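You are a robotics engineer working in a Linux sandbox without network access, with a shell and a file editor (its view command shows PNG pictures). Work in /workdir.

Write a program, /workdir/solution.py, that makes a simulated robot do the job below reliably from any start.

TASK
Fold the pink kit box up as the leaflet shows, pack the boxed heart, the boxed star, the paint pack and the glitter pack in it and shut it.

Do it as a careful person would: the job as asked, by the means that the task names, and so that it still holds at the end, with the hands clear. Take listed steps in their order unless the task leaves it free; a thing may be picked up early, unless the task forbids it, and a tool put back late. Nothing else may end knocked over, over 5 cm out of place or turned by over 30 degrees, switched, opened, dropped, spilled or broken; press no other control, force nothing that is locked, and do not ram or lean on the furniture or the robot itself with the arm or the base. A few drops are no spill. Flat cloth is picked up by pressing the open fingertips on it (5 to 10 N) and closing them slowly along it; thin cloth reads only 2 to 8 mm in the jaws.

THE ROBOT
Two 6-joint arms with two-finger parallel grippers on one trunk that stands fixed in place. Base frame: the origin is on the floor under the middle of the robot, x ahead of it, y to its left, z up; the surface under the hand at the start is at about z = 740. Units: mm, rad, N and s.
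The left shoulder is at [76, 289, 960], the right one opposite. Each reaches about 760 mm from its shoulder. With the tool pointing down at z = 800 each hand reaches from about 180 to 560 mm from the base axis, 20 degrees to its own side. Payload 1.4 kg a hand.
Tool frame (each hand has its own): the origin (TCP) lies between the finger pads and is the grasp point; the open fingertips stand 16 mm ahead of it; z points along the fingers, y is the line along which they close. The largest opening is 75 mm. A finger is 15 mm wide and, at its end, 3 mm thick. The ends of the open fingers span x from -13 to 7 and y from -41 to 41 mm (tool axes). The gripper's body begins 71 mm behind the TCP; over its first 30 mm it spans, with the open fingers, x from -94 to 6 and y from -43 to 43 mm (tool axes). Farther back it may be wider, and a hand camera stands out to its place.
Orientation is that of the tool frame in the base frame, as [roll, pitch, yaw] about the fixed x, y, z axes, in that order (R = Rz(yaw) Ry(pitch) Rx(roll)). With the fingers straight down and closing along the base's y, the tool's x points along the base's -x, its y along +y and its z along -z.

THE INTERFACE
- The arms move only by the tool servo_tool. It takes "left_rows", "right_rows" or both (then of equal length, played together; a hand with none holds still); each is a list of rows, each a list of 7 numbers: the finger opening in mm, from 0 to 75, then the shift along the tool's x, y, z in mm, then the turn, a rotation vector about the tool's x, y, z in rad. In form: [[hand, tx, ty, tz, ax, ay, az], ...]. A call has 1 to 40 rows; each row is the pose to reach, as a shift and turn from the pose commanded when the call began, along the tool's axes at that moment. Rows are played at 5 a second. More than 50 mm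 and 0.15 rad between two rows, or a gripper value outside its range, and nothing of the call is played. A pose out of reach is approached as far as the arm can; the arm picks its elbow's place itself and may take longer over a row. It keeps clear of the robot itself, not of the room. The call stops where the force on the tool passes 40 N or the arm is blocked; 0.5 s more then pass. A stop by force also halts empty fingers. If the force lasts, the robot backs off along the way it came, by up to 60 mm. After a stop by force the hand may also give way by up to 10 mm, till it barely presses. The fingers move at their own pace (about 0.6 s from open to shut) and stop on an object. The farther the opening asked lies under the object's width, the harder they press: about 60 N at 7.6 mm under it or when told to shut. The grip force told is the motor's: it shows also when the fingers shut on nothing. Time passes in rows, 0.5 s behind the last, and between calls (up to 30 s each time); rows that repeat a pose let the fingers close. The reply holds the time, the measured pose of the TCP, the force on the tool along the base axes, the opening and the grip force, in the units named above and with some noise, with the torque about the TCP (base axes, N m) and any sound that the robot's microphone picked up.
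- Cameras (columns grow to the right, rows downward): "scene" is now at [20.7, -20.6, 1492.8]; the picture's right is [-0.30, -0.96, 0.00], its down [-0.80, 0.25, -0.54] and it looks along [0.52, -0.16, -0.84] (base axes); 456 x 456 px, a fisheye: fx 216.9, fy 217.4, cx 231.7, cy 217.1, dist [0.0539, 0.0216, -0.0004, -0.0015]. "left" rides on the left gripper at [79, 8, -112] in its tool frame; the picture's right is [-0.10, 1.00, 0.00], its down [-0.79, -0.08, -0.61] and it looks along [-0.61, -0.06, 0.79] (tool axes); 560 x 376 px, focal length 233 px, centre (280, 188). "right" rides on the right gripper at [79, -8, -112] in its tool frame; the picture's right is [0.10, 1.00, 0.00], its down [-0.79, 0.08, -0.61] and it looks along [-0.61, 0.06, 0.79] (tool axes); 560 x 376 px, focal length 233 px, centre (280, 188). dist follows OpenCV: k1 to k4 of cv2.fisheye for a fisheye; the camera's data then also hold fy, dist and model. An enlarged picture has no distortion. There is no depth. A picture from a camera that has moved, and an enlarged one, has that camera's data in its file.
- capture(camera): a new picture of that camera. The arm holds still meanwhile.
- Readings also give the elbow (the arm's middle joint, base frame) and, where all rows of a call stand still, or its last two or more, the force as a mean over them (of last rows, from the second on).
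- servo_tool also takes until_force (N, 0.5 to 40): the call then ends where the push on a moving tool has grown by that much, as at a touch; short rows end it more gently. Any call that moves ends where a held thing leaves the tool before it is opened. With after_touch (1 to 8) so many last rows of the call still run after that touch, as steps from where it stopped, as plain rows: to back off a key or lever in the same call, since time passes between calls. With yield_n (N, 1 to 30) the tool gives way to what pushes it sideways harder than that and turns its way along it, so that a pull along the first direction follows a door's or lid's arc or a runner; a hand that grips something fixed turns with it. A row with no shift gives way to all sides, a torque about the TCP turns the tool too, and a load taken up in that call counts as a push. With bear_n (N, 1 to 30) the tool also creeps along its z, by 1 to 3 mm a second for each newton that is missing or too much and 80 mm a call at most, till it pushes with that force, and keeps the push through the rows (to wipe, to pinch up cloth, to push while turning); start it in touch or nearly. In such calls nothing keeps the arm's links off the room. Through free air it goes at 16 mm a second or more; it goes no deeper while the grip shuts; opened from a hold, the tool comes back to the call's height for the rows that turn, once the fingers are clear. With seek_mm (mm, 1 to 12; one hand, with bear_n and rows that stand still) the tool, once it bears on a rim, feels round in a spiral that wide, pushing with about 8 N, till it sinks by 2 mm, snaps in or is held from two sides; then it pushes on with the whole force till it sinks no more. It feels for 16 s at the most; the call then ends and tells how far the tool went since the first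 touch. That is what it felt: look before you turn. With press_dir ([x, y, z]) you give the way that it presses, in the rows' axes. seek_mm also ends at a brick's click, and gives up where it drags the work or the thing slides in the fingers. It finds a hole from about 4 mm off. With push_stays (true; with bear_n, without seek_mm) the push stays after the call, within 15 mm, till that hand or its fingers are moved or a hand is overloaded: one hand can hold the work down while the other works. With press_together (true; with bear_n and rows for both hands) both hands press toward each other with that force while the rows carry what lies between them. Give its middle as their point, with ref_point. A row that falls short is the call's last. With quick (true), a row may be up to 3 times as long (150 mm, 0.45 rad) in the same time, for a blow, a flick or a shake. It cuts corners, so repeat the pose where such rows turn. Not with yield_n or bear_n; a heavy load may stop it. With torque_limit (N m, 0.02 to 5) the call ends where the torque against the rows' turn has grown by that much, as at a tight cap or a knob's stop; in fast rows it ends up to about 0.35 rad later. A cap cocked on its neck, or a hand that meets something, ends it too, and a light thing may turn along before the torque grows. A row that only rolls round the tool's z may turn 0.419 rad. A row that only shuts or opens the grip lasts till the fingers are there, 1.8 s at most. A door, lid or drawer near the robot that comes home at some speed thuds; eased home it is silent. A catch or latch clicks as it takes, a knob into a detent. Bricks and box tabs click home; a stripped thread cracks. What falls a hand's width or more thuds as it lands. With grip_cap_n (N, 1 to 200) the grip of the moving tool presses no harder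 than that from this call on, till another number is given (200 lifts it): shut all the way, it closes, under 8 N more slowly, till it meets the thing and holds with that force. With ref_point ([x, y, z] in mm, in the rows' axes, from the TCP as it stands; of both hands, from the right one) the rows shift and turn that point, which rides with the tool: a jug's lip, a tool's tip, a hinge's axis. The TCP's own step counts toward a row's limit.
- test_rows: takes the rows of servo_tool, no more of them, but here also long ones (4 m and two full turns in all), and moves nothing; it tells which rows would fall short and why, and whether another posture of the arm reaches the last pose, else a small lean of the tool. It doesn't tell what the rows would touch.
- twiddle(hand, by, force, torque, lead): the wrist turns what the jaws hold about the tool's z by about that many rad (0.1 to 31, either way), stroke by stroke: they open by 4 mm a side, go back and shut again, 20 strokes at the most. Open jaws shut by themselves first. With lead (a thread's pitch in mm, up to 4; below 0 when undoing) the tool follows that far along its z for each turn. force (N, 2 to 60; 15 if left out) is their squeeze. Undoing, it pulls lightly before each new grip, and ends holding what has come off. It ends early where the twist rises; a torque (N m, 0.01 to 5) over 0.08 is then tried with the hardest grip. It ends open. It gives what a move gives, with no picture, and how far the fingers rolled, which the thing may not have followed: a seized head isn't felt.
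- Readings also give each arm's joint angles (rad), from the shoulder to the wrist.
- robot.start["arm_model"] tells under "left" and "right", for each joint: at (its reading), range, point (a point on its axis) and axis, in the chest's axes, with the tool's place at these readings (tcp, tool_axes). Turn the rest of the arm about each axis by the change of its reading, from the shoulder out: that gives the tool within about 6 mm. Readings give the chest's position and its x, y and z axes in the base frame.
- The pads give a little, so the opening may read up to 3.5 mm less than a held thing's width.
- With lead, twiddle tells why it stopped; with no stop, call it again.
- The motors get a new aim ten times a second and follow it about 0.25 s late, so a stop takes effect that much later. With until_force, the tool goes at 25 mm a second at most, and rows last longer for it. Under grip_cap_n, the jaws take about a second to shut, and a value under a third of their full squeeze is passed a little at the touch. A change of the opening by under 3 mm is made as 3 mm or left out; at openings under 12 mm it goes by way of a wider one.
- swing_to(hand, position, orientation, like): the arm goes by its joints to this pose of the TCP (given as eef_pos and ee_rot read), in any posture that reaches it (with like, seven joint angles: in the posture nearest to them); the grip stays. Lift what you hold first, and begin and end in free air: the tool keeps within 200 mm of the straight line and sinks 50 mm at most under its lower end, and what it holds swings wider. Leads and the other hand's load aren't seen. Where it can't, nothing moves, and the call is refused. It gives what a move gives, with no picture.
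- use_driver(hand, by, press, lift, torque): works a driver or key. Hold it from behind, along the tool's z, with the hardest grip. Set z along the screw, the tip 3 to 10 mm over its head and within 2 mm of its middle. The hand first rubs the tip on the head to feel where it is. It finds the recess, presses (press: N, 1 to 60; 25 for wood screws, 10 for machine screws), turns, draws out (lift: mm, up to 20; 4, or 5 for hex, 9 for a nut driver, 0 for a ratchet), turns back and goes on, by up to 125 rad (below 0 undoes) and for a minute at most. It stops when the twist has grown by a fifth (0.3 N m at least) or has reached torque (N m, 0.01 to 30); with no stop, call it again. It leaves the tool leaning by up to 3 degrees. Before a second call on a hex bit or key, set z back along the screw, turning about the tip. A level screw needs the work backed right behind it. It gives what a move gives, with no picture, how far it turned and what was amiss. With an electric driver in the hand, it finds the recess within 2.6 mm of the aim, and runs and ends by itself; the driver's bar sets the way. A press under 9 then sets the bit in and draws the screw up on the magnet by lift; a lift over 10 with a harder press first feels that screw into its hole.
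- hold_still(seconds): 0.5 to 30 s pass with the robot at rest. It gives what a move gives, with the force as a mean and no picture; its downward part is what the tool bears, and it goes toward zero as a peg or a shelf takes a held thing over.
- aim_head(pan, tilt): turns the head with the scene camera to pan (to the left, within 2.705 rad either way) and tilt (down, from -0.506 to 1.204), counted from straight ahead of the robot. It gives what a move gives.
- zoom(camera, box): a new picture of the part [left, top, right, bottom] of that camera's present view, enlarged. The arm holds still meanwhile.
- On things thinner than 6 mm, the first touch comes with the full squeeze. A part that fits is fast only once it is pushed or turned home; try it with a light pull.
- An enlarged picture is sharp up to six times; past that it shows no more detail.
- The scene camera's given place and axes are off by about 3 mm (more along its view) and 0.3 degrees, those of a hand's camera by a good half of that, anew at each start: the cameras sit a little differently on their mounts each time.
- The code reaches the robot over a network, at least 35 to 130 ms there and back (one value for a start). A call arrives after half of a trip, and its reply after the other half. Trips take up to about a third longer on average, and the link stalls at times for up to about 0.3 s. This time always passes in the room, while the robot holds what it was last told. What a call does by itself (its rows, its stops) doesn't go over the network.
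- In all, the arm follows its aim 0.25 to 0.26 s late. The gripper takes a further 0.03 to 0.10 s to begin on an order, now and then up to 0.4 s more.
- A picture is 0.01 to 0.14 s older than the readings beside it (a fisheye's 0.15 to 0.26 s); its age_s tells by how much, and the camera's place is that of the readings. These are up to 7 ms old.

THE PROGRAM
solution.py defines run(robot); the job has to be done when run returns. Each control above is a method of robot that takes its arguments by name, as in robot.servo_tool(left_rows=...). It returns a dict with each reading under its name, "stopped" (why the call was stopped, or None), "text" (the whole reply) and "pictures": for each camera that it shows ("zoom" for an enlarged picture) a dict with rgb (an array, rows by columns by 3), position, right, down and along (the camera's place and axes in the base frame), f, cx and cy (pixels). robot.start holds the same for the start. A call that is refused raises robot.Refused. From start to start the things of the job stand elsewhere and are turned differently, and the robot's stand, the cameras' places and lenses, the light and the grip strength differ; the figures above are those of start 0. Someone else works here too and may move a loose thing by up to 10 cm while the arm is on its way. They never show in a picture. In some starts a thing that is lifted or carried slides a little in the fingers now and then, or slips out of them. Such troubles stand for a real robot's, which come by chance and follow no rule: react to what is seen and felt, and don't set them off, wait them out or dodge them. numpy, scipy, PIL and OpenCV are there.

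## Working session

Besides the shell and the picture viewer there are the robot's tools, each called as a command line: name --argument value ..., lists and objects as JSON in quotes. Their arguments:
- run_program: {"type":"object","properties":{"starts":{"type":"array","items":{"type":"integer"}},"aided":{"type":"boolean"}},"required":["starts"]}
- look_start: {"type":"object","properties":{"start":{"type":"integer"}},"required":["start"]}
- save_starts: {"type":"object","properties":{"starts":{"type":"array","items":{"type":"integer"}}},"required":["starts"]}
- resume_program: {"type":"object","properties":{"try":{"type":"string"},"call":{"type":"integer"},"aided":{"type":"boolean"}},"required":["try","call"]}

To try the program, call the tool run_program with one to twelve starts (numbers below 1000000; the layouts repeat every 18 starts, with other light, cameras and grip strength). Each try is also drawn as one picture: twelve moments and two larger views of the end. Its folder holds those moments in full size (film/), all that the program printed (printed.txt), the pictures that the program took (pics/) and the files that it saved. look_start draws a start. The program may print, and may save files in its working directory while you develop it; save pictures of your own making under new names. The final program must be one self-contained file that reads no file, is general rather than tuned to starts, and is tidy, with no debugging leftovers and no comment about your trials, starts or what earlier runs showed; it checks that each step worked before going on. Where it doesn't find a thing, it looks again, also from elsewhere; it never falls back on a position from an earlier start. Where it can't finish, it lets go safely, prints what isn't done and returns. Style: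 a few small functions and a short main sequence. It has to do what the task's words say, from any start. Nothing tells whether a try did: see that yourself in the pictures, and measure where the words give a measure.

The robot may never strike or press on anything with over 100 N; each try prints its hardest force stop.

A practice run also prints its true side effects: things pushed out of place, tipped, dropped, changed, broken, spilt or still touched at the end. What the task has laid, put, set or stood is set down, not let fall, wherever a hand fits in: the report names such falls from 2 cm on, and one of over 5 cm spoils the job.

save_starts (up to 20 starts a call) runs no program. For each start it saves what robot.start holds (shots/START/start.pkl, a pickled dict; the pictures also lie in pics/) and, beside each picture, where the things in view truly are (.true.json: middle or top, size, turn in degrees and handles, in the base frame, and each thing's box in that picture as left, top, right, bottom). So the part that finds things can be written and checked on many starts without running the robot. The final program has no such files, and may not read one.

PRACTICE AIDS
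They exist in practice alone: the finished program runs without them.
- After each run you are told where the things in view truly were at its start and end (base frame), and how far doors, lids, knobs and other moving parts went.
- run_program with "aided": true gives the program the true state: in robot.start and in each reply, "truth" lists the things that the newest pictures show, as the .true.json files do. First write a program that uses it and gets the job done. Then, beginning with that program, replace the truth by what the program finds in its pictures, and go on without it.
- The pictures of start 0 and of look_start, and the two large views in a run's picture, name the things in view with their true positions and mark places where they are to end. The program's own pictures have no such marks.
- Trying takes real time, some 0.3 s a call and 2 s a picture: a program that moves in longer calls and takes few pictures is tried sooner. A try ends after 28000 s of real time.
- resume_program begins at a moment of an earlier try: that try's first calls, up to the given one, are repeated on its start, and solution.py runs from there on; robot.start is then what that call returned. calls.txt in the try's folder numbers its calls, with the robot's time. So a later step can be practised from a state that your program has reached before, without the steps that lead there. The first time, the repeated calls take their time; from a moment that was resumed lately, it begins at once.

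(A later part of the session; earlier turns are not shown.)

run_program --starts '[1,15,20,22,23,24,25,28,30,31,32,35]' --aided true

```text
start 1: the program ran to its end; ended at 1346 s after 569 calls; force stops 2, the hardest at 40 N; side effects: none; picture: runs/048_start1/film.png
truly, at the start (base frame, mm): pink kit box middle [414.0, -51.0, 741.0], turned 54.0 degrees; boxed heart middle [556.0, 202.0, 748.0], turned -63.0 degrees; pink kit box inside top [413.0, -50.0, 743.0], turned 54.0 degrees; boxed star middle [399.0, 227.0, 748.0], turned -178.0 degrees; paint pack middle [433.0, -296.0, 748.0], turned 114.0 degrees; glitter pack middle [567.0, -229.0, 748.0], turned 44.0 degrees; pink kit box right lid wing middle [337.0, 126.0, 741.0], turned to 0.0 degrees (shut 90.0, open 0.0); pink kit box left side middle [350.0, -139.0, 741.0], turned to 0.0 degrees (shut 90.0, open 0.0); pink kit box left front ear middle [421.0, -190.0, 741.0], turned to -0.0 degrees (shut 90.0, open 0.0); pink kit box right back ear middle [410.0, 86.0, 741.0], turned to 0.0 degrees (shut 90.0, open 0.0); pink kit box left back ear middle [283.0, -90.0, 741.0], turned to 0.0 degrees (shut 90.0, open 0.0); pink kit box lid middle [282.0, 45.0, 741.0], turned to -0.0 degrees (shut 90.0, open 0.0); pink kit box lid flap middle [222.0, 88.0, 741.0], turned to -0.0 degrees (shut 90.0, open 0.0); pink kit box back wall middle [346.0, -1.0, 741.0], turned to -0.0 degrees (shut 90.0, open 0.0); pink kit box front wall middle [483.0, -100.0, 741.0], turned to -0.0 degrees (shut 90.0, open 0.0); pink kit box right side middle [478.0, 38.0, 741.0], turned to -0.0 degrees (shut 90.0, open 0.0)
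truly, at the end (base frame, mm): pink kit box middle [355.0, -1.0, 741.0], turned 175.0 degrees; pink kit box inside top [355.0, -3.0, 743.0], turned 175.0 degrees; boxed star middle [319.0, -20.0, 751.0], turned -5.0 degrees; pink kit box wall top middle [360.0, 57.0, 786.0], turned to 92.0 degrees (shut 90.0, open 0.0); pink kit box back wall middle [350.0, -63.0, 764.0], turned to 87.2 degrees (shut 90.0, open 0.0); pink kit box front wall middle [360.0, 61.0, 764.0], turned to 89.4 degrees (shut 90.0, open 0.0); pink kit box inner wall middle [360.0, 54.0, 764.0], turned to 87.1 degrees (shut 90.0, open 0.0); pink kit box lid flap middle [359.0, 49.0, 767.0], turned to 86.2 degrees (shut 90.0, open 0.0); pink kit box lid middle [354.0, -8.0, 786.0], turned to 93.3 degrees (shut 90.0, open 0.0); pink kit box right side middle [269.0, 6.0, 764.0], turned to 89.5 degrees (shut 90.0, open 0.0); pink kit box right lid wing middle [274.0, 1.0, 769.0], turned to 94.7 degrees (shut 90.0, open 0.0); pink kit box left lid wing middle [434.0, -12.0, 770.0], turned to 97.2 degrees (shut 90.0, open 0.0); pink kit box left side middle [441.0, -8.0, 764.0], turned to 89.4 degrees (shut 90.0, open 0.0)
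truly, parts that move: pink kit box right lid wing turns from 90 (shut) to 0 (open) degrees: 0 at the start, 0 to 160.5 on the way, 94.7 at the end; pink kit box left side turns from 90 (shut) to 0 (open) degrees: 0 at the start, 0 to 135.5 on the way, 89.4 at the end; pink kit box left front ear turns from 90 (shut) to 0 (open) degrees: -0 at the start, -2.3 to 144.4 on the way, 89.6 at the end; pink kit box right back ear turns from 90 (shut) to 0 (open) degrees: 0 at the start, -5.2 to 144.3 on the way, 89.4 at the end; pink kit box left back ear turns from 90 (shut) to 0 (open) degrees: 0 at the start, -2.2 to 144.6 on the way, 89.3 at the end; pink kit box lid turns from 90 (shut) to 0 (open) degrees: -0 at the start, -0.3 to 93.3 on the way, 93.3 at the end; pink kit box lid flap turns from 90 (shut) to 0 (open) degrees: -0 at the start, -0 to 98.5 on the way, 86.2 at the end; pink kit box back wall turns from 90 (shut) to 0 (open) degrees: -0 at the start, -2.7 to 90.6 on the way, 87.2 at the end

start 15: the program ran to its end; ended at 244 s after 153 calls; force stops 0; side effects: none; picture: runs/048_start15/film.png
truly, at the start (base frame, mm): pink kit box middle [451.0, 178.0, 741.0], turned -69.0 degrees; boxed heart middle [317.0, 328.0, 748.0], turned 168.0 degrees; pink kit box inside top [453.0, 179.0, 743.0], turned -69.0 degrees; boxed star middle [529.0, 428.0, 748.0], turned 49.0 degrees; paint pack middle [322.0, -116.0, 748.0], turned -161.0 degrees; glitter pack middle [491.0, -28.0, 748.0], turned 86.0 degrees; pink kit box left front ear middle [331.0, 248.0, 741.0], turned to -0.0 degrees (shut 90.0, open 0.0); pink kit box right front ear middle [410.0, 45.0, 741.0], turned to -0.0 degrees (shut 90.0, open 0.0); pink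 kit box inner wall middle [325.0, 129.0, 741.0], turned to 0.0 degrees (shut 90.0, open 0.0); pink kit box left side middle [412.0, 280.0, 741.0], turned to 0.0 degrees (shut 90.0, open 0.0); pink kit box wall top middle [349.0, 138.0, 741.0], turned to -0.0 degrees (shut 90.0, open 0.0); pink kit box front wall middle [373.0, 147.0, 741.0], turned to -0.0 degrees (shut 90.0, open 0.0); pink kit box left back ear middle [490.0, 310.0, 741.0], turned to 0.0 degrees (shut 90.0, open 0.0); pink kit box right side middle [491.0, 76.0, 741.0], turned to 0.0 degrees (shut 90.0, open 0.0); pink kit box back wall middle [530.0, 209.0, 741.0], turned to -0.0 degrees (shut 90.0, open 0.0); pink kit box left lid wing middle [570.0, 330.0, 741.0], turned to 0.0 degrees (shut 90.0, open 0.0)
truly, at the end (base frame, mm): pink kit box middle [451.0, 178.0, 741.0], turned -69.0 degrees; boxed heart middle [317.0, 328.0, 748.0], turned 168.0 degrees; pink kit box inside top [453.0, 179.0, 743.0], turned -69.0 degrees; boxed star middle [529.0, 428.0, 748.0], turned 49.0 degrees; paint pack middle [481.0, -364.0, 748.0], turned -180.0 degrees; glitter pack middle [295.0, -340.0, 748.0], turned 0.0 degrees; pink kit box left front ear middle [331.0, 248.0, 741.0], turned to -0.0 degrees (shut 90.0, open 0.0); pink kit box left side middle [412.0, 280.0, 741.0], turned to 0.0 degrees (shut 90.0, open 0.0); end wall middle [338.0, -530.0, 762.0], turned -87.0 degrees; end wall middle [408.0, -530.0, 762.0], turned -93.0 degrees; pink kit box left back ear middle [490.0, 310.0, 741.0], turned to 0.0 degrees (shut 90.0, open 0.0); pink kit box front wall middle [373.0, 147.0, 741.0], turned to -0.0 degrees (shut 90.0, open 0.0); pink kit box wall top middle [349.0, 138.0, 741.0], turned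 to -0.0 degrees (shut 90.0, open 0.0); pink kit box inner wall middle [325.0, 129.0, 741.0], turned to 0.0 degrees (shut 90.0, open 0.0); long wall middle [488.0, -515.0, 762.0], turned -92.0 degrees; pink kit box back wall middle [530.0, 209.0, 741.0], turned to -0.0 degrees (shut 90.0, open 0.0)
truly, parts that move: pink kit box left front ear turns from 90 (shut) to 0 (open) degrees: -0 at the start, -0 to -0 on the way, -0 at the end; pink kit box right front ear turns from 90 (shut) to 0 (open) degrees: -0 at the start, -0 to -0 on the way, -0 at the end; pink kit box inner wall turns from 90 (shut) to 0 (open) degrees: 0 at the start, 0 to 0 on the way, 0 at the end; pink kit box left side turns from 90 (shut) to 0 (open) degrees: 0 at the start, 0 to 0 on the way, 0 at the end; pink kit box wall top turns from 90 (shut) to 0 (open) degrees: -0 at the start, -0 to -0 on the way, -0 at the end; pink kit box front wall turns from 90 (shut) to 0 (open) degrees: -0 at the start, -0 to -0 on the way, -0 at the end; pink kit box left back ear turns from 90 (shut) to 0 (open) degrees: 0 at the start, 0 to 0 on the way, 0 at the end; pink kit box right side turns from 90 (shut) to 0 (open) degrees: 0 at the start, 0 to 0 on the way, 0 at the end
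Trouble while moving the paint pack aside: something is in the item's way.
ERROR Failed('moving the glitter pack aside did not work')

start 20: the program ran to its end; ended at 1294 s after 542 calls; force stops 0; side effects: none; picture: runs/048_start20/film.png
truly, at the start (base frame, mm): pink kit box middle [438.0, -60.0, 741.0], turned -93.0 degrees; boxed heart middle [400.0, 140.0, 748.0], turned 15.0 degrees; pink kit box inside top [439.0, -60.0, 743.0], turned -93.0 degrees; boxed star middle [581.0, 243.0, 748.0], turned -26.0 degrees; paint pack middle [323.0, -294.0, 748.0], turned 126.0 degrees; glitter pack middle [513.0, -271.0, 748.0], turned 54.0 degrees; pink kit box right front ear middle [345.0, -163.0, 741.0], turned to -0.0 degrees (shut 90.0, open 0.0); pink kit box right side middle [431.0, -169.0, 741.0], turned to 0.0 degrees (shut 90.0, open 0.0); pink kit box front wall middle [353.0, -55.0, 741.0], turned to -0.0 degrees (shut 90.0, open 0.0); pink kit box wall top middle [328.0, -53.0, 741.0], turned to -0.0 degrees (shut 90.0, open 0.0); pink kit box inner wall middle [302.0, -52.0, 741.0], turned to 0.0 degrees (shut 90.0, open 0.0); pink kit box right back ear middle [515.0, -173.0, 741.0], turned to 0.0 degrees (shut 90.0, open 0.0); pink kit box back wall middle [522.0, -65.0, 741.0], turned to -0.0 degrees (shut 90.0, open 0.0); pink kit box left front ear middle [357.0, 54.0, 741.0], turned to -0.0 degrees (shut 90.0, open 0.0); pink kit box right lid wing middle [597.0, -168.0, 741.0], turned to 0.0 degrees (shut 90.0, open 0.0); pink kit box left side middle [444.0, 49.0, 741.0], turned to 0.0 degrees (shut 90.0, open 0.0)
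truly, at the end (base frame, mm): pink kit box middle [372.0, 10.0, 741.0], turned 179.0 degrees; boxed star middle [338.0, -14.0, 751.0], turned 179.0 degrees; pink kit box wall top middle [373.0, 69.0, 787.0], turned to 88.8 degrees (shut 90.0, open 0.0); pink kit box front wall middle [373.0, 72.0, 764.0], turned to 89.3 degrees (shut 90.0, open 0.0); pink kit box lid flap middle [373.0, 60.0, 771.0], turned to 87.6 degrees (shut 90.0, open 0.0); pink kit box inner wall middle [373.0, 65.0, 765.0], turned to 90.3 degrees (shut 90.0, open 0.0); pink kit box back wall middle [370.0, -53.0, 764.0], turned to 87.1 degrees (shut 90.0, open 0.0); pink kit box right lid wing middle [290.0, 8.0, 771.0], turned to 92.6 degrees (shut 90.0, open 0.0); pink kit box right side middle [285.0, 12.0, 764.0], turned to 89.5 degrees (shut 90.0, open 0.0); pink kit box lid middle [372.0, 3.0, 788.0], turned to 91.7 degrees (shut 90.0, open 0.0); pink kit box left lid wing middle [452.0, 4.0, 771.0], turned to 95.5 degrees (shut 90.0, open 0.0); pink kit box left side middle [459.0, 8.0, 764.0], turned to 89.1 degrees (shut 90.0, open 0.0)
truly, parts that move: pink kit box right front ear turns from 90 (shut) to 0 (open) degrees: -0 at the start, -10.1 to 144.3 on the way, 89.6 at the end; pink kit box right side turns from 90 (shut) to 0 (open) degrees: 0 at the start, 0 to 139.3 on the way, 89.5 at the end; pink kit box front wall turns from 90 (shut) to 0 (open) degrees: -0 at the start, -1.7 to 90.6 on the way, 89.3 at the end; pink kit box wall top turns from 90 (shut) to 0 (open) degrees: -0 at the start, -0.2 to 93 on the way, 88.8 at the end; pink kit box inner wall turns from 90 (shut) to 0 (open) degrees: 0 at the start, 0 to 102.6 on the way, 90.3 at the end; pink kit box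 right back ear turns from 90 (shut) to 0 (open) degrees: 0 at the start, -10.1 to 144.7 on the way, 89.3 at the end; pink kit box back wall turns from 90 (shut) to 0 (open) degrees: -0 at the start, -3.6 to 90.6 on the way, 87.1 at the end; pink kit box left front ear turns from 90 (shut) to 0 (open) degrees: -0 at the start, -7.9 to 143.9 on the way, 89.6 at the end

start 22: the program ran to its end; ended at 1215 s after 514 calls; force stops 0; side effects: none; picture: runs/048_start22/film.png
truly, at the start (base frame, mm): pink kit box middle [358.0, -7.0, 741.0], turned -111.0 degrees; boxed heart middle [407.0, 271.0, 748.0], turned 132.0 degrees; pink kit box inside top [359.0, -7.0, 743.0], turned -111.0 degrees; boxed star middle [493.0, 189.0, 748.0], turned 17.0 degrees; paint pack middle [323.0, -271.0, 748.0], turned -113.0 degrees; glitter pack middle [476.0, -257.0, 748.0], turned 99.0 degrees; pink kit box right back ear middle [396.0, -139.0, 741.0], turned to 0.0 degrees (shut 90.0, open 0.0); pink kit box right side middle [318.0, -108.0, 741.0], turned to 0.0 degrees (shut 90.0, open 0.0); pink kit box right lid wing middle [477.0, -159.0, 741.0], turned to 0.0 degrees (shut 90.0, open 0.0); pink kit box right front ear middle [237.0, -77.0, 741.0], turned to -0.0 degrees (shut 90.0, open 0.0); pink kit box back wall middle [436.0, -37.0, 741.0], turned to -0.0 degrees (shut 90.0, open 0.0); pink kit box lid middle [510.0, -66.0, 741.0], turned to -0.0 degrees (shut 90.0, open 0.0); pink kit box front wall middle [279.0, 24.0, 741.0], turned to -0.0 degrees (shut 90.0, open 0.0); pink kit box wall top middle [255.0, 33.0, 741.0], turned to -0.0 degrees (shut 90.0, open 0.0); pink kit box lid flap middle [579.0, -93.0, 741.0], turned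 to 0.0 degrees (shut 90.0, open 0.0); pink kit box inner wall middle [231.0, 42.0, 741.0], turned to -0.0 degrees (shut 90.0, open 0.0)
truly, at the end (base frame, mm): pink kit box middle [371.0, -3.0, 741.0], turned 179.0 degrees; pink kit box inside top [371.0, -5.0, 743.0], turned 179.0 degrees; boxed star middle [336.0, -27.0, 751.0], turned -179.0 degrees; pink kit box wall top middle [372.0, 55.0, 787.0], turned to 89.9 degrees (shut 90.0, open 0.0); pink kit box back wall middle [370.0, -66.0, 764.0], turned to 87.2 degrees (shut 90.0, open 0.0); pink kit box front wall middle [372.0, 59.0, 764.0], turned to 89.3 degrees (shut 90.0, open 0.0); pink kit box inner wall middle [372.0, 51.0, 764.0], turned to 89.2 degrees (shut 90.0, open 0.0); pink kit box lid flap middle [371.0, 47.0, 769.0], turned to 86.8 degrees (shut 90.0, open 0.0); end wall middle [288.0, -680.0, 762.0], turned -87.0 degrees; pink kit box lid middle [371.0, -10.0, 787.0], turned to 92.7 degrees (shut 90.0, open 0.0); pink kit box right lid wing middle [291.0, -7.0, 770.0], turned to 97.1 degrees (shut 90.0, open 0.0); end wall middle [358.0, -680.0, 762.0], turned -93.0 degrees; pink kit box right side middle [284.0, -2.0, 764.0], turned to 89.5 degrees (shut 90.0, open 0.0); long wall middle [438.0, -665.0, 762.0], turned -92.0 degrees; pink kit box left lid wing middle [451.0, -9.0, 770.0], turned to 96.5 degrees (shut 90.0, open 0.0); pink kit box left side middle [458.0, -4.0, 764.0], turned to 89.2 degrees (shut 90.0, open 0.0)
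truly, parts that move: pink kit box right back ear turns from 90 (shut) to 0 (open) degrees: 0 at the start, 0 to 144.6 on the way, 89.3 at the end; pink kit box right side turns from 90 (shut) to 0 (open) degrees: 0 at the start, 0 to 130.7 on the way, 89.5 at the end; pink kit box right lid wing turns from 90 (shut) to 0 (open) degrees: 0 at the start, 0 to 163.6 on the way, 97.1 at the end; pink kit box right front ear turns from 90 (shut) to 0 (open) degrees: -0 at the start, -0.1 to 144.1 on the way, 89.6 at the end; pink kit box back wall turns from 90 (shut) to 0 (open) degrees: -0 at the start, -3.5 to 90.6 on the way, 87.2 at the end; pink kit box lid turns from 90 (shut) to 0 (open) degrees: -0 at the start, -0.2 to 92.7 on the way, 92.7 at the end; pink kit box front wall turns from 90 (shut) to 0 (open) degrees: -0 at the start, -2.6 to 94.6 on the way, 89.3 at the end; pink kit box wall top turns from 90 (shut) to 0 (open) degrees: -0 at the start, -0.3 to 98 on the way, 89.9 at the end
Trouble while locking the front wall: the ears are in the inner wall's way.

start 23: the program ran to its end; ended at 1129 s after 479 calls; force stops 3, the hardest at 40 N; side effects: none; picture: runs/048_start23/film.png
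truly, at the start (base frame, mm): pink kit box middle [397.0, 1.0, 741.0], turned -113.0 degrees; boxed heart middle [320.0, 213.0, 748.0], turned -135.0 degrees; pink kit box inside top [398.0, 1.0, 743.0], turned -113.0 degrees; boxed star middle [518.0, 233.0, 748.0], turned 160.0 degrees; paint pack middle [404.0, -342.0, 748.0], turned -115.0 degrees; glitter pack middle [447.0, -269.0, 748.0], turned -167.0 degrees; pink kit box right side middle [353.0, -99.0, 741.0], turned to 0.0 degrees (shut 90.0, open 0.0); pink kit box right back ear middle [430.0, -132.0, 741.0], turned to 0.0 degrees (shut 90.0, open 0.0); pink kit box right front ear middle [274.0, -64.0, 741.0], turned to -0.0 degrees (shut 90.0, open 0.0); pink kit box right lid wing middle [509.0, -155.0, 741.0], turned to 0.0 degrees (shut 90.0, open 0.0); pink kit box inner wall middle [272.0, 55.0, 741.0], turned to 0.0 degrees (shut 90.0, open 0.0); pink kit box wall top middle [295.0, 45.0, 741.0], turned to -0.0 degrees (shut 90.0, open 0.0); pink kit box front wall middle [319.0, 35.0, 741.0], turned to -0.0 degrees (shut 90.0, open 0.0); pink kit box left front ear middle [360.0, 136.0, 741.0], turned to -0.0 degrees (shut 90.0, open 0.0); pink kit box back wall middle [474.0, -32.0, 741.0], turned to -0.0 degrees (shut 90.0, open 0.0); pink kit box lid middle [546.0, -64.0, 741.0], turned to -0.0 degrees (shut 90.0, open 0.0)
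truly, at the end (base frame, mm): pink kit box middle [377.0, 1.0, 741.0], turned -180.0 degrees; pink kit box inside top [377.0, -1.0, 743.0], turned -180.0 degrees; boxed star middle [343.0, -25.0, 751.0], turned 1.0 degrees; pink kit box wall top middle [377.0, 59.0, 787.0], turned to 89.0 degrees (shut 90.0, open 0.0); pink kit box back wall middle [377.0, -62.0, 764.0], turned to 87.2 degrees (shut 90.0, open 0.0); pink kit box front wall middle [377.0, 63.0, 764.0], turned to 89.3 degrees (shut 90.0, open 0.0); pink kit box inner wall middle [377.0, 56.0, 764.0], turned to 90.1 degrees (shut 90.0, open 0.0); pink kit box lid flap middle [377.0, 51.0, 769.0], turned to 86.9 degrees (shut 90.0, open 0.0); end wall middle [288.0, -680.0, 762.0], turned -87.0 degrees; pink kit box right lid wing middle [297.0, -4.0, 770.0], turned to 95.8 degrees (shut 90.0, open 0.0); pink kit box lid middle [377.0, -6.0, 787.0], turned to 92.5 degrees (shut 90.0, open 0.0); end wall middle [358.0, -680.0, 762.0], turned -93.0 degrees; pink kit box right side middle [291.0, 1.0, 764.0], turned to 90.0 degrees (shut 90.0, open 0.0); long wall middle [438.0, -665.0, 762.0], turned -92.0 degrees
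truly, parts that move: pink kit box right side turns from 90 (shut) to 0 (open) degrees: 0 at the start, 0 to 139.1 on the way, 90 at the end; pink kit box right back ear turns from 90 (shut) to 0 (open) degrees: 0 at the start, -9.6 to 143.9 on the way, 89.4 at the end; pink kit box right front ear turns from 90 (shut) to 0 (open) degrees: -0 at the start, -9.6 to 144.3 on the way, 89.6 at the end; pink kit box right lid wing turns from 90 (shut) to 0 (open) degrees: 0 at the start, 0 to 161.4 on the way, 95.8 at the end; pink kit box inner wall turns from 90 (shut) to 0 (open) degrees: 0 at the start, 0 to 106.9 on the way, 90.1 at the end; pink kit box wall top turns from 90 (shut) to 0 (open) degrees: -0 at the start, -0.3 to 90.5 on the way, 89 at the end; pink kit box front wall turns from 90 (shut) to 0 (open) degrees: -0 at the start, -0.9 to 90.6 on the way, 89.3 at the end; pink kit box left front ear turns from 90 (shut) to 0 (open) degrees: -0 at the start, -8.9 to 144.1 on the way, 89.6 at the end

start 24: the program ran to its end; ended at 499 s after 232 calls; force stops 3, the hardest at 41 N; side effects: none; picture: runs/048_start24/film.png
truly, at the start (base frame, mm): pink kit box middle [460.0, -73.0, 741.0], turned -88.0 degrees; boxed heart middle [310.0, 177.0, 748.0], turned -89.0 degrees; pink kit box inside top [461.0, -73.0, 743.0], turned -88.0 degrees; boxed star middle [546.0, 181.0, 748.0], turned -75.0 degrees; paint pack middle [542.0, -310.0, 748.0], turned 114.0 degrees; glitter pack middle [516.0, -237.0, 748.0], turned 14.0 degrees; end wall middle [338.0, -680.0, 762.0], turned -87.0 degrees; end wall middle [408.0, -680.0, 762.0], turned -93.0 degrees; long wall middle [488.0, -665.0, 762.0], turned -92.0 degrees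; pink kit box right front ear middle [376.0, -184.0, 741.0], turned to -0.0 degrees (shut 90.0, open 0.0); long wall middle [558.0, -665.0, 762.0], turned -88.0 degrees
truly, at the end (base frame, mm): pink kit box middle [501.0, -56.0, 741.0], turned -88.0 degrees; boxed heart middle [305.0, 284.0, 748.0], turned 0.0 degrees; pink kit box inside top [503.0, -56.0, 743.0], turned -88.0 degrees; boxed star middle [509.0, 263.0, 748.0], turned 0.0 degrees; paint pack middle [487.0, -373.0, 748.0], turned 180.0 degrees; glitter pack middle [388.0, -374.0, 748.0], turned 0.0 degrees; pink kit box right front ear middle [418.0, -150.0, 764.0], turned to -0.2 degrees (shut 90.0, open 0.0); pink kit box right side middle [505.0, -146.0, 764.0], turned to 81.1 degrees (shut 90.0, open 0.0); pink kit box inner wall middle [366.0, -62.0, 742.0], turned to -0.0 degrees (shut 90.0, open 0.0); pink kit box wall top middle [391.0, -61.0, 742.0], turned to -0.1 degrees (shut 90.0, open 0.0); pink kit box front wall middle [417.0, -60.0, 742.0], turned to 0.5 degrees (shut 90.0, open 0.0); pink kit box left front ear middle [410.0, 46.0, 753.0], turned to -0.1 degrees (shut 90.0, open 0.0); end wall middle [338.0, -680.0, 762.0], turned -87.0 degrees; end wall middle [408.0, -680.0, 762.0], turned -93.0 degrees; pink kit box right back ear middle [588.0, -143.0, 764.0], turned to -0.2 degrees (shut 90.0, open 0.0); pink kit box left side middle [497.0, 50.0, 753.0], turned to 29.9 degrees (shut 90.0, open 0.0)
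truly, parts that move: pink kit box right front ear turns from 90 (shut) to 0 (open) degrees: -0 at the start, -7.1 to -0 on the way, -0.2 at the end; pink kit box right side turns from 90 (shut) to 0 (open) degrees: 0 at the start, 0 to 137.8 on the way, 81.1 at the end; pink kit box inner wall turns from 90 (shut) to 0 (open) degrees: 0 at the start, 0 to 0 on the way, -0 at the end; pink kit box wall top turns from 90 (shut) to 0 (open) degrees: -0 at the start, -0.1 to -0 on the way, -0.1 at the end; pink kit box front wall turns from 90 (shut) to 0 (open) degrees: -0 at the start, -0 to 0.6 on the way, 0.5 at the end; pink kit box right back ear turns from 90 (shut) to 0 (open) degrees: 0 at the start, -7.1 to 0.3 on the way, -0.2 at the end; pink kit box left front ear turns from 90 (shut) to 0 (open) degrees: -0 at the start, -1.2 to 0.3 on the way, -0.1 at the end; pink kit box left side turns from 90 (shut) to 0 (open) degrees: 0 at the start, 0 to 84.6 on the way, 29.9 at the end
Trouble while folding the side: the left hand does not reach [476.  79. 759.].
Trouble while folding the side: a move was stopped: stopped in row 3 (right hand): the arm was blocked (hand on something outside); the commanded pose is now the measured one.
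ERROR Failed('folding the side did not work')

start 25: the program ran to its end; ended at 1164 s after 506 calls; force stops 3, the hardest at 40 N; side effects: none; picture: runs/048_start25/film.png
truly, at the start (base frame, mm): pink kit box middle [349.0, 5.0, 741.0], turned -72.0 degrees; boxed heart middle [342.0, 224.0, 748.0], turned 146.0 degrees; pink kit box inside top [351.0, 5.0, 743.0], turned -72.0 degrees; boxed star middle [548.0, 237.0, 748.0], turned -160.0 degrees; paint pack middle [495.0, -176.0, 748.0], turned -37.0 degrees; glitter pack middle [409.0, -179.0, 748.0], turned -180.0 degrees; pink kit box right front ear middle [299.0, -126.0, 741.0], turned to -0.0 degrees (shut 90.0, open 0.0); pink kit box left side middle [316.0, 109.0, 741.0], turned to 0.0 degrees (shut 90.0, open 0.0); pink kit box right side middle [382.0, -99.0, 741.0], turned to 0.0 degrees (shut 90.0, open 0.0); pink kit box left front ear middle [233.0, 82.0, 741.0], turned to -0.0 degrees (shut 90.0, open 0.0); pink kit box left back ear middle [396.0, 134.0, 741.0], turned to 0.0 degrees (shut 90.0, open 0.0); pink kit box front wall middle [269.0, -21.0, 741.0], turned to -0.0 degrees (shut 90.0, open 0.0); pink kit box wall top middle [244.0, -29.0, 741.0], turned to -0.0 degrees (shut 90.0, open 0.0); pink kit box inner wall middle [220.0, -36.0, 741.0], turned to -0.0 degrees (shut 90.0, open 0.0); pink kit box right back ear middle [462.0, -74.0, 741.0], turned to 0.0 degrees (shut 90.0, open 0.0); pink kit box back wall middle [429.0, 30.0, 741.0], turned to -0.0 degrees (shut 90.0, open 0.0)
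truly, at the end (base frame, mm): pink kit box middle [384.0, -2.0, 741.0], turned -180.0 degrees; pink kit box inside top [384.0, -4.0, 743.0], turned -180.0 degrees; boxed star middle [351.0, -28.0, 751.0], turned 1.0 degrees; end wall middle [288.0, -630.0, 762.0], turned -87.0 degrees; pink kit box wall top middle [384.0, 57.0, 787.0], turned to 89.5 degrees (shut 90.0, open 0.0); end wall middle [358.0, -630.0, 762.0], turned -93.0 degrees; pink kit box back wall middle [384.0, -65.0, 764.0], turned to 87.2 degrees (shut 90.0, open 0.0); pink kit box front wall middle [384.0, 60.0, 764.0], turned to 89.3 degrees (shut 90.0, open 0.0); long wall middle [438.0, -615.0, 762.0], turned -92.0 degrees; pink kit box inner wall middle [384.0, 53.0, 764.0], turned to 89.6 degrees (shut 90.0, open 0.0); pink kit box lid flap middle [384.0, 48.0, 769.0], turned to 87.0 degrees (shut 90.0, open 0.0); pink kit box lid middle [384.0, -9.0, 787.0], turned to 92.5 degrees (shut 90.0, open 0.0); pink kit box right lid wing middle [304.0, -7.0, 770.0], turned to 95.6 degrees (shut 90.0, open 0.0); pink kit box right side middle [298.0, -2.0, 764.0], turned to 90.0 degrees (shut 90.0, open 0.0); long wall middle [508.0, -615.0, 762.0], turned -88.0 degrees; pink kit box left lid wing middle [464.0, -6.0, 770.0], turned to 97.3 degrees (shut 90.0, open 0.0)
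truly, parts that move: pink kit box right front ear turns from 90 (shut) to 0 (open) degrees: -0 at the start, -11 to 144.4 on the way, 89.6 at the end; pink kit box left side turns from 90 (shut) to 0 (open) degrees: 0 at the start, 0 to 134.8 on the way, 89.1 at the end; pink kit box right side turns from 90 (shut) to 0 (open) degrees: 0 at the start, 0 to 139.7 on the way, 90 at the end; pink kit box left front ear turns from 90 (shut) to 0 (open) degrees: -0 at the start, -1.1 to 144 on the way, 89.6 at the end; pink kit box left back ear turns from 90 (shut) to 0 (open) degrees: 0 at the start, -1.1 to 144.4 on the way, 89.3 at the end; pink kit box front wall turns from 90 (shut) to 0 (open) degrees: -0 at the start, -2 to 90.7 on the way, 89.3 at the end; pink kit box wall top turns from 90 (shut) to 0 (open) degrees: -0 at the start, -0.3 to 97.1 on the way, 89.5 at the end; pink kit box inner wall turns from 90 (shut) to 0 (open) degrees: -0 at the start, -0 to 107.4 on the way, 89.6 at the end

start 28: the program ran to its end; ended at 1244 s after 539 calls; force stops 9, the hardest at 40 N; side effects: none; picture: runs/048_start28/film.png
truly, at the start (base frame, mm): pink kit box middle [293.0, 33.0, 741.0], turned -98.0 degrees; boxed heart middle [428.0, 360.0, 748.0], turned -68.0 degrees; pink kit box inside top [295.0, 32.0, 743.0], turned -98.0 degrees; boxed star middle [472.0, 227.0, 748.0], turned 19.0 degrees; paint pack middle [313.0, -188.0, 748.0], turned 40.0 degrees; glitter pack middle [545.0, -152.0, 748.0], turned 94.0 degrees; pink kit box right back ear middle [362.0, -86.0, 741.0], turned to 0.0 degrees (shut 90.0, open 0.0); pink kit box right side middle [279.0, -76.0, 741.0], turned to 0.0 degrees (shut 90.0, open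 0.0); pink kit box left back ear middle [391.0, 130.0, 741.0], turned to 0.0 degrees (shut 90.0, open 0.0); pink kit box left side middle [308.0, 141.0, 741.0], turned to 0.0 degrees (shut 90.0, open 0.0); pink kit box back wall middle [377.0, 22.0, 741.0], turned to -0.0 degrees (shut 90.0, open 0.0); pink kit box right lid wing middle [445.0, -87.0, 741.0], turned to 0.0 degrees (shut 90.0, open 0.0); pink kit box right front ear middle [193.0, -64.0, 741.0], turned to -0.0 degrees (shut 90.0, open 0.0); pink kit box left lid wing middle [471.0, 109.0, 741.0], turned to 0.0 degrees (shut 90.0, open 0.0); pink kit box left front ear middle [222.0, 152.0, 741.0], turned to -0.0 degrees (shut 90.0, open 0.0); pink kit box lid middle [455.0, 11.0, 741.0], turned to -0.0 degrees (shut 90.0, open 0.0)
truly, at the end (base frame, mm): pink kit box middle [377.0, 3.0, 741.0], turned -180.0 degrees; boxed star middle [345.0, -22.0, 751.0], turned -179.0 degrees; end wall middle [308.0, -630.0, 762.0], turned -93.0 degrees; end wall middle [238.0, -630.0, 762.0], turned -87.0 degrees; pink kit box wall top middle [377.0, 61.0, 787.0], turned to 89.0 degrees (shut 90.0, open 0.0); long wall middle [388.0, -615.0, 762.0], turned -92.0 degrees; pink kit box back wall middle [377.0, -60.0, 764.0], turned to 87.1 degrees (shut 90.0, open 0.0); pink kit box front wall middle [377.0, 65.0, 764.0], turned to 89.3 degrees (shut 90.0, open 0.0); pink kit box inner wall middle [377.0, 58.0, 764.0], turned to 90.1 degrees (shut 90.0, open 0.0); pink kit box lid flap middle [377.0, 53.0, 770.0], turned to 87.2 degrees (shut 90.0, open 0.0); long wall middle [458.0, -615.0, 762.0], turned -88.0 degrees; pink kit box right lid wing middle [297.0, -2.0, 771.0], turned to 96.0 degrees (shut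 90.0, open 0.0); pink kit box lid middle [377.0, -4.0, 787.0], turned to 92.2 degrees (shut 90.0, open 0.0); pink kit box right side middle [291.0, 3.0, 764.0], turned to 89.6 degrees (shut 90.0, open 0.0); pink kit box left lid wing middle [457.0, -1.0, 771.0], turned to 96.6 degrees (shut 90.0, open 0.0)
truly, parts that move: pink kit box right back ear turns from 90 (shut) to 0 (open) degrees: 0 at the start, -1.1 to 145.1 on the way, 89.3 at the end; pink kit box right side turns from 90 (shut) to 0 (open) degrees: 0 at the start, 0 to 134.8 on the way, 89.6 at the end; pink kit box left back ear turns from 90 (shut) to 0 (open) degrees: 0 at the start, -5 to 143.8 on the way, 89.3 at the end; pink kit box left side turns from 90 (shut) to 0 (open) degrees: 0 at the start, 0 to 136.9 on the way, 89.1 at the end; pink kit box back wall turns from 90 (shut) to 0 (open) degrees: -0 at the start, -2.8 to 90.6 on the way, 87.1 at the end; pink kit box right lid wing turns from 90 (shut) to 0 (open) degrees: 0 at the start, 0 to 161.7 on the way, 96 at the end; pink kit box right front ear turns from 90 (shut) to 0 (open) degrees: -0 at the start, -1.1 to 144.1 on the way, 89.6 at the end; pink kit box left lid wing turns from 90 (shut) to 0 (open) degrees: 0 at the start, 0 to 162.7 on the way, 96.6 at the end
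Trouble while folding the wing: a move was stopped: stopped in row 6 (right hand): the force on the tool passed its limit at 40 N (the readings are from after the stop); the commanded pose is now the measured one.

start 30: the program ran to its end; ended at 407 s after 179 calls; force stops 0; side effects: none; picture: runs/048_start30/film.png
truly, at the start (base frame, mm): pink kit box middle [466.0, 39.0, 741.0], turned -89.0 degrees; boxed heart middle [454.0, 389.0, 748.0], turned 141.0 degrees; pink kit box inside top [468.0, 39.0, 743.0], turned -89.0 degrees; boxed star middle [502.0, 263.0, 748.0], turned 70.0 degrees; paint pack middle [328.0, -167.0, 748.0], turned -64.0 degrees; glitter pack middle [511.0, -140.0, 748.0], turned -8.0 degrees; pink kit box inner wall middle [331.0, 37.0, 741.0], turned to 0.0 degrees (shut 90.0, open 0.0); pink kit box right front ear middle [381.0, -71.0, 741.0], turned to -0.0 degrees (shut 90.0, open 0.0); pink kit box wall top middle [356.0, 37.0, 741.0], turned to -0.0 degrees (shut 90.0, open 0.0); pink kit box front wall middle [382.0, 38.0, 741.0], turned to -0.0 degrees (shut 90.0, open 0.0); pink kit box right side middle [468.0, -70.0, 741.0], turned to 0.0 degrees (shut 90.0, open 0.0); pink kit box left front ear middle [378.0, 147.0, 741.0], turned to -0.0 degrees (shut 90.0, open 0.0); pink kit box left side middle [465.0, 148.0, 741.0], turned to 0.0 degrees (shut 90.0, open 0.0); pink kit box right back ear middle [551.0, -69.0, 741.0], turned to 0.0 degrees (shut 90.0, open 0.0); pink kit box back wall middle [551.0, 40.0, 741.0], turned to -0.0 degrees (shut 90.0, open 0.0); pink kit box left back ear middle [548.0, 149.0, 741.0], turned to 0.0 degrees (shut 90.0, open 0.0)
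truly, at the end (base frame, mm): pink kit box middle [384.0, 6.0, 742.0], turned -179.0 degrees; boxed heart middle [454.0, 389.0, 748.0], turned 141.0 degrees; pink kit box inside top [384.0, 4.0, 743.0], turned -179.0 degrees; boxed star middle [502.0, 263.0, 748.0], turned 70.0 degrees; paint pack middle [298.0, -357.0, 748.0], turned 0.0 degrees; glitter pack middle [505.0, -357.0, 748.0], turned 0.0 degrees; pink kit box left side middle [473.0, 7.0, 764.0], turned to 82.8 degrees (shut 90.0, open 0.0); pink kit box left back ear middle [474.0, -76.0, 764.0], turned to 0.2 degrees (shut 90.0, open 0.0); pink kit box left front ear middle [472.0, 94.0, 764.0], turned to 0.1 degrees (shut 90.0, open 0.0); pink kit box back wall middle [385.0, -78.0, 742.0], turned to -0.3 degrees (shut 90.0, open 0.0); pink kit box front wall middle [383.0, 90.0, 742.0], turned to 0.9 degrees (shut 90.0, open 0.0); pink kit box wall top middle [382.0, 116.0, 742.0], turned to -0.0 degrees (shut 90.0, open 0.0); pink kit box inner wall middle [382.0, 142.0, 743.0], turned to -0.0 degrees (shut 90.0, open 0.0); pink kit box left lid wing middle [485.0, -158.0, 742.0], turned to 0.1 degrees (shut 90.0, open 0.0); pink kit box right side middle [293.0, 5.0, 764.0], turned to 78.6 degrees (shut 90.0, open 0.0); pink kit box lid middle [386.0, -157.0, 742.0], turned to 0.2 degrees (shut 90.0, open 0.0)
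truly, parts that move: pink kit box inner wall turns from 90 (shut) to 0 (open) degrees: 0 at the start, 0 to 0 on the way, -0 at the end; pink kit box right front ear turns from 90 (shut) to 0 (open) degrees: -0 at the start, -0.2 to -0 on the way, -0.2 at the end; pink kit box wall top turns from 90 (shut) to 0 (open) degrees: -0 at the start, -0.1 to -0 on the way, -0 at the end; pink kit box front wall turns from 90 (shut) to 0 (open) degrees: -0 at the start, -0 to 0.9 on the way, 0.9 at the end; pink kit box right side turns from 90 (shut) to 0 (open) degrees: 0 at the start, 0 to 133.7 on the way, 78.6 at the end; pink kit box left front ear turns from 90 (shut) to 0 (open) degrees: -0 at the start, -9.3 to 0.2 on the way, 0.1 at the end; pink kit box left side turns from 90 (shut) to 0 (open) degrees: 0 at the start, 0 to 138.9 on the way, 82.8 at the end; pink kit box right back ear turns from 90 (shut) to 0 (open) degrees: 0 at the start, -0.1 to 0 on the way, -0.1 at the end
ERROR Failed('the left hand does not reach [473.  -0. 850.]')

start 31: the program ran to its end; ended at 1156 s after 495 calls; force stops 3, the hardest at 40 N; side effects: none; picture: runs/048_start31/film.png
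truly, at the start (base frame, mm): pink kit box middle [391.0, 108.0, 741.0], turned 120.0 degrees; boxed heart middle [399.0, 367.0, 748.0], turned -130.0 degrees; pink kit box inside top [390.0, 107.0, 743.0], turned 120.0 degrees; boxed star middle [584.0, 267.0, 748.0], turned -146.0 degrees; paint pack middle [283.0, -165.0, 748.0], turned -56.0 degrees; glitter pack middle [544.0, -48.0, 748.0], turned 168.0 degrees; pink kit box left lid wing middle [296.0, -60.0, 741.0], turned to 0.0 degrees (shut 90.0, open 0.0); pink kit box lid middle [249.0, 27.0, 741.0], turned to -0.0 degrees (shut 90.0, open 0.0); pink kit box lid flap middle [185.0, -10.0, 741.0], turned to 0.0 degrees (shut 90.0, open 0.0); pink kit box left back ear middle [373.0, -28.0, 741.0], turned to 0.0 degrees (shut 90.0, open 0.0); pink kit box back wall middle [318.0, 66.0, 741.0], turned to -0.0 degrees (shut 90.0, open 0.0); pink kit box right lid wing middle [198.0, 111.0, 741.0], turned to 0.0 degrees (shut 90.0, open 0.0); pink kit box left side middle [445.0, 13.0, 741.0], turned to -0.0 degrees (shut 90.0, open 0.0); pink kit box right back ear middle [265.0, 161.0, 741.0], turned to 0.0 degrees (shut 90.0, open 0.0); pink kit box right side middle [337.0, 203.0, 741.0], turned to 0.0 degrees (shut 90.0, open 0.0); pink kit box left front ear middle [521.0, 57.0, 741.0], turned to -0.0 degrees (shut 90.0, open 0.0)
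truly, at the end (base frame, mm): pink kit box middle [368.0, -5.0, 741.0], turned 177.0 degrees; boxed star middle [333.0, -29.0, 751.0], turned -2.0 degrees; end wall middle [288.0, -580.0, 762.0], turned -87.0 degrees; end wall middle [358.0, -580.0, 762.0], turned -93.0 degrees; long wall middle [438.0, -565.0, 762.0], turned -92.0 degrees; pink kit box wall top middle [370.0, 53.0, 787.0], turned to 89.0 degrees (shut 90.0, open 0.0); pink kit box back wall middle [365.0, -68.0, 764.0], turned to 87.2 degrees (shut 90.0, open 0.0); pink kit box front wall middle [371.0, 56.0, 764.0], turned to 89.3 degrees (shut 90.0, open 0.0); pink kit box inner wall middle [370.0, 49.0, 764.0], turned to 90.1 degrees (shut 90.0, open 0.0); pink kit box lid flap middle [370.0, 45.0, 769.0], turned to 86.9 degrees (shut 90.0, open 0.0); long wall middle [508.0, -565.0, 762.0], turned -88.0 degrees; pink kit box lid middle [367.0, -13.0, 787.0], turned to 92.6 degrees (shut 90.0, open 0.0); pink kit box right lid wing middle [288.0, -6.0, 770.0], turned to 98.2 degrees (shut 90.0, open 0.0); pink kit box right side middle [281.0, -1.0, 764.0], turned to 89.4 degrees (shut 90.0, open 0.0); pink kit box left lid wing middle [448.0, -14.0, 770.0], turned to 95.4 degrees (shut 90.0, open 0.0); pink kit box left side middle [454.0, -10.0, 764.0], turned to 89.1 degrees (shut 90.0, open 0.0)
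truly, parts that move: pink kit box left lid wing turns from 90 (shut) to 0 (open) degrees: 0 at the start, 0 to 160.7 on the way, 95.4 at the end; pink kit box lid turns from 90 (shut) to 0 (open) degrees: -0 at the start, -0.1 to 92.6 on the way, 92.6 at the end; pink kit box lid flap turns from 90 (shut) to 0 (open) degrees: 0 at the start, 0 to 98.9 on the way, 86.9 at the end; pink kit box left back ear turns from 90 (shut) to 0 (open) degrees: 0 at the start, -7.4 to 144.3 on the way, 89.4 at the end; pink kit box back wall turns from 90 (shut) to 0 (open) degrees: -0 at the start, -1.3 to 90.6 on the way, 87.2 at the end; pink kit box right lid wing turns from 90 (shut) to 0 (open) degrees: 0 at the start, 0 to 165.3 on the way, 98.2 at the end; pink kit box left side turns from 90 (shut) to 0 (open) degrees: -0 at the start, -0 to 138 on the way, 89.1 at the end; pink kit box right back ear turns from 90 (shut) to 0 (open) degrees: 0 at the start, -12.2 to 144.4 on the way, 89.3 at the end
Trouble while packing the paint pack: something is in the item's way.

start 32: the program ran to its end; ended at 1267 s after 555 calls; force stops 7, the hardest at 40 N; side effects: none; picture: runs/048_start32/film.png
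truly, at the start (base frame, mm): pink kit box middle [401.0, 88.0, 741.0], turned 73.0 degrees; boxed heart middle [306.0, 333.0, 748.0], turned 177.0 degrees; pink kit box inside top [400.0, 88.0, 743.0], turned 73.0 degrees; boxed star middle [457.0, 259.0, 748.0], turned -15.0 degrees; paint pack middle [361.0, -163.0, 748.0], turned -4.0 degrees; glitter pack middle [506.0, -153.0, 748.0], turned 10.0 degrees; pink kit box left back ear middle [289.0, 8.0, 741.0], turned to 0.0 degrees (shut 90.0, open 0.0); pink kit box left lid wing middle [214.0, 42.0, 741.0], turned to 0.0 degrees (shut 90.0, open 0.0); pink kit box left side middle [369.0, -17.0, 741.0], turned to 0.0 degrees (shut 90.0, open 0.0); pink kit box back wall middle [321.0, 112.0, 741.0], turned to -0.0 degrees (shut 90.0, open 0.0); pink kit box lid middle [245.0, 136.0, 741.0], turned to -0.0 degrees (shut 90.0, open 0.0); pink kit box right lid wing middle [272.0, 230.0, 741.0], turned to 0.0 degrees (shut 90.0, open 0.0); pink kit box left front ear middle [452.0, -42.0, 741.0], turned to -0.0 degrees (shut 90.0, open 0.0); pink kit box right back ear middle [353.0, 216.0, 741.0], turned to 0.0 degrees (shut 90.0, open 0.0); pink kit box lid flap middle [174.0, 157.0, 741.0], turned to 0.0 degrees (shut 90.0, open 0.0); pink kit box right side middle [433.0, 192.0, 741.0], turned to 0.0 degrees (shut 90.0, open 0.0)
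truly, at the end (base frame, mm): pink kit box middle [379.0, -1.0, 741.0], turned 177.0 degrees; boxed star middle [341.0, -27.0, 751.0], turned 178.0 degrees; end wall middle [308.0, -580.0, 762.0], turned -93.0 degrees; end wall middle [238.0, -580.0, 762.0], turned -87.0 degrees; long wall middle [388.0, -565.0, 762.0], turned -92.0 degrees; long wall middle [458.0, -565.0, 762.0], turned -88.0 degrees; pink kit box back wall middle [376.0, -63.0, 764.0], turned to 87.2 degrees (shut 90.0, open 0.0); pink kit box wall top middle [381.0, 58.0, 787.0], turned to 89.4 degrees (shut 90.0, open 0.0); pink kit box front wall middle [382.0, 61.0, 764.0], turned to 89.3 degrees (shut 90.0, open 0.0); pink kit box inner wall middle [381.0, 54.0, 764.0], turned to 89.7 degrees (shut 90.0, open 0.0); pink kit box lid flap middle [381.0, 50.0, 769.0], turned to 87.1 degrees (shut 90.0, open 0.0); pink kit box lid middle [378.0, -8.0, 787.0], turned to 92.3 degrees (shut 90.0, open 0.0); pink kit box right lid wing middle [299.0, -1.0, 771.0], turned to 97.5 degrees (shut 90.0, open 0.0); pink kit box right side middle [292.0, 3.0, 764.0], turned to 90.0 degrees (shut 90.0, open 0.0); pink kit box left lid wing middle [459.0, -9.0, 771.0], turned to 95.8 degrees (shut 90.0, open 0.0); pink kit box left side middle [465.0, -5.0, 764.0], turned to 89.1 degrees (shut 90.0, open 0.0)
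truly, parts that move: pink kit box left back ear turns from 90 (shut) to 0 (open) degrees: 0 at the start, -4.1 to 144.2 on the way, 89.3 at the end; pink kit box left lid wing turns from 90 (shut) to 0 (open) degrees: 0 at the start, 0 to 160.8 on the way, 95.8 at the end; pink kit box left side turns from 90 (shut) to 0 (open) degrees: 0 at the start, 0 to 136.4 on the way, 89.1 at the end; pink kit box back wall turns from 90 (shut) to 0 (open) degrees: -0 at the start, -1.9 to 90.6 on the way, 87.2 at the end; pink kit box lid turns from 90 (shut) to 0 (open) degrees: -0 at the start, -0.2 to 92.3 on the way, 92.3 at the end; pink kit box right lid wing turns from 90 (shut) to 0 (open) degrees: 0 at the start, 0 to 163.7 on the way, 97.5 at the end; pink kit box left front ear turns from 90 (shut) to 0 (open) degrees: -0 at the start, -4.1 to 144.4 on the way, 89.6 at the end; pink kit box right back ear turns from 90 (shut) to 0 (open) degrees: 0 at the start, -7.9 to 144.1 on the way, 89.4 at the end
Trouble while folding the flap: a move was stopped: stopped in row 6 (right hand): the force on the tool passed its limit at 40 N (the readings are from after the stop); the commanded pose is now the measured one.

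start 35: the program ran to its end; ended at 1253 s after 547 calls; force stops 0; side effects: none; picture: runs/048_start35/film.png
truly, at the start (base frame, mm): pink kit box middle [426.0, 76.0, 741.0], turned -97.0 degrees; boxed heart middle [515.0, 393.0, 748.0], turned -154.0 degrees; pink kit box inside top [428.0, 76.0, 743.0], turned -97.0 degrees; boxed star middle [603.0, 285.0, 748.0], turned 173.0 degrees; paint pack middle [332.0, -235.0, 748.0], turned 28.0 degrees; glitter pack middle [459.0, -212.0, 748.0], turned 72.0 degrees; pink kit box right front ear middle [327.0, -23.0, 741.0], turned to -0.0 degrees (shut 90.0, open 0.0); pink kit box left front ear middle [352.0, 194.0, 741.0], turned to -0.0 degrees (shut 90.0, open 0.0); pink kit box right side middle [414.0, -33.0, 741.0], turned to 0.0 degrees (shut 90.0, open 0.0); pink kit box left side middle [439.0, 184.0, 741.0], turned to 0.0 degrees (shut 90.0, open 0.0); pink kit box right back ear middle [497.0, -42.0, 741.0], turned to 0.0 degrees (shut 90.0, open 0.0); pink kit box front wall middle [342.0, 85.0, 741.0], turned to -0.0 degrees (shut 90.0, open 0.0); pink kit box wall top middle [317.0, 88.0, 741.0], turned to -0.0 degrees (shut 90.0, open 0.0); pink kit box left back ear middle [522.0, 175.0, 741.0], turned to 0.0 degrees (shut 90.0, open 0.0); pink kit box inner wall middle [291.0, 91.0, 741.0], turned to 0.0 degrees (shut 90.0, open 0.0); pink kit box back wall middle [510.0, 66.0, 741.0], turned to -0.0 degrees (shut 90.0, open 0.0)
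truly, at the end (base frame, mm): pink kit box middle [358.0, -6.0, 741.0], turned 178.0 degrees; pink kit box inside top [358.0, -8.0, 743.0], turned 178.0 degrees; boxed star middle [322.0, -29.0, 751.0], turned -2.0 degrees; end wall middle [338.0, -630.0, 762.0], turned -87.0 degrees; pink kit box wall top middle [361.0, 52.0, 787.0], turned to 90.6 degrees (shut 90.0, open 0.0); pink kit box back wall middle [355.0, -69.0, 764.0], turned to 87.2 degrees (shut 90.0, open 0.0); pink kit box front wall middle [361.0, 56.0, 764.0], turned to 89.3 degrees (shut 90.0, open 0.0); end wall middle [408.0, -630.0, 762.0], turned -93.0 degrees; pink kit box inner wall middle [360.0, 48.0, 764.0], turned to 88.5 degrees (shut 90.0, open 0.0); pink kit box lid flap middle [360.0, 44.0, 768.0], turned to 86.3 degrees (shut 90.0, open 0.0); pink kit box lid middle [358.0, -13.0, 786.0], turned to 93.2 degrees (shut 90.0, open 0.0); long wall middle [488.0, -615.0, 762.0], turned -92.0 degrees; pink kit box right lid wing middle [278.0, -7.0, 770.0], turned to 95.9 degrees (shut 90.0, open 0.0); pink kit box right side middle [271.0, -3.0, 764.0], turned to 89.2 degrees (shut 90.0, open 0.0); pink kit box left lid wing middle [438.0, -14.0, 770.0], turned to 97.3 degrees (shut 90.0, open 0.0); pink kit box left side middle [445.0, -10.0, 764.0], turned to 89.2 degrees (shut 90.0, open 0.0)
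truly, parts that move: pink kit box right front ear turns from 90 (shut) to 0 (open) degrees: -0 at the start, -8.8 to 144.9 on the way, 89.6 at the end; pink kit box left front ear turns from 90 (shut) to 0 (open) degrees: -0 at the start, -7.8 to 143.9 on the way, 89.6 at the end; pink kit box right side turns from 90 (shut) to 0 (open) degrees: 0 at the start, 0 to 138.7 on the way, 89.2 at the end; pink kit box left side turns from 90 (shut) to 0 (open) degrees: 0 at the start, 0 to 138.2 on the way, 89.2 at the end; pink kit box right back ear turns from 90 (shut) to 0 (open) degrees: 0 at the start, -8.8 to 144.5 on the way, 89.3 at the end; pink kit box front wall turns from 90 (shut) to 0 (open) degrees: -0 at the start, -3.2 to 90.6 on the way, 89.3 at the end; pink kit box wall top turns from 90 (shut) to 0 (open) degrees: -0 at the start, -0.3 to 93.5 on the way, 90.6 at the end; pink kit box left back ear turns from 90 (shut) to 0 (open) degrees: 0 at the start, -7.8 to 144.7 on the way, 89.4 at the end
Trouble while moving the boxed star aside: the boxed star is gone.
Trouble while moving the boxed star aside: the boxed star is gone.
Trouble while moving the boxed star aside: the boxed star is gone.
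Trouble while moving the boxed star aside: the boxed star is gone.
Trouble while folding the side: a move was stopped: stopped in row 5 (left hand): the arm was blocked (hand on something outside); the commanded pose is now the measured one.
```

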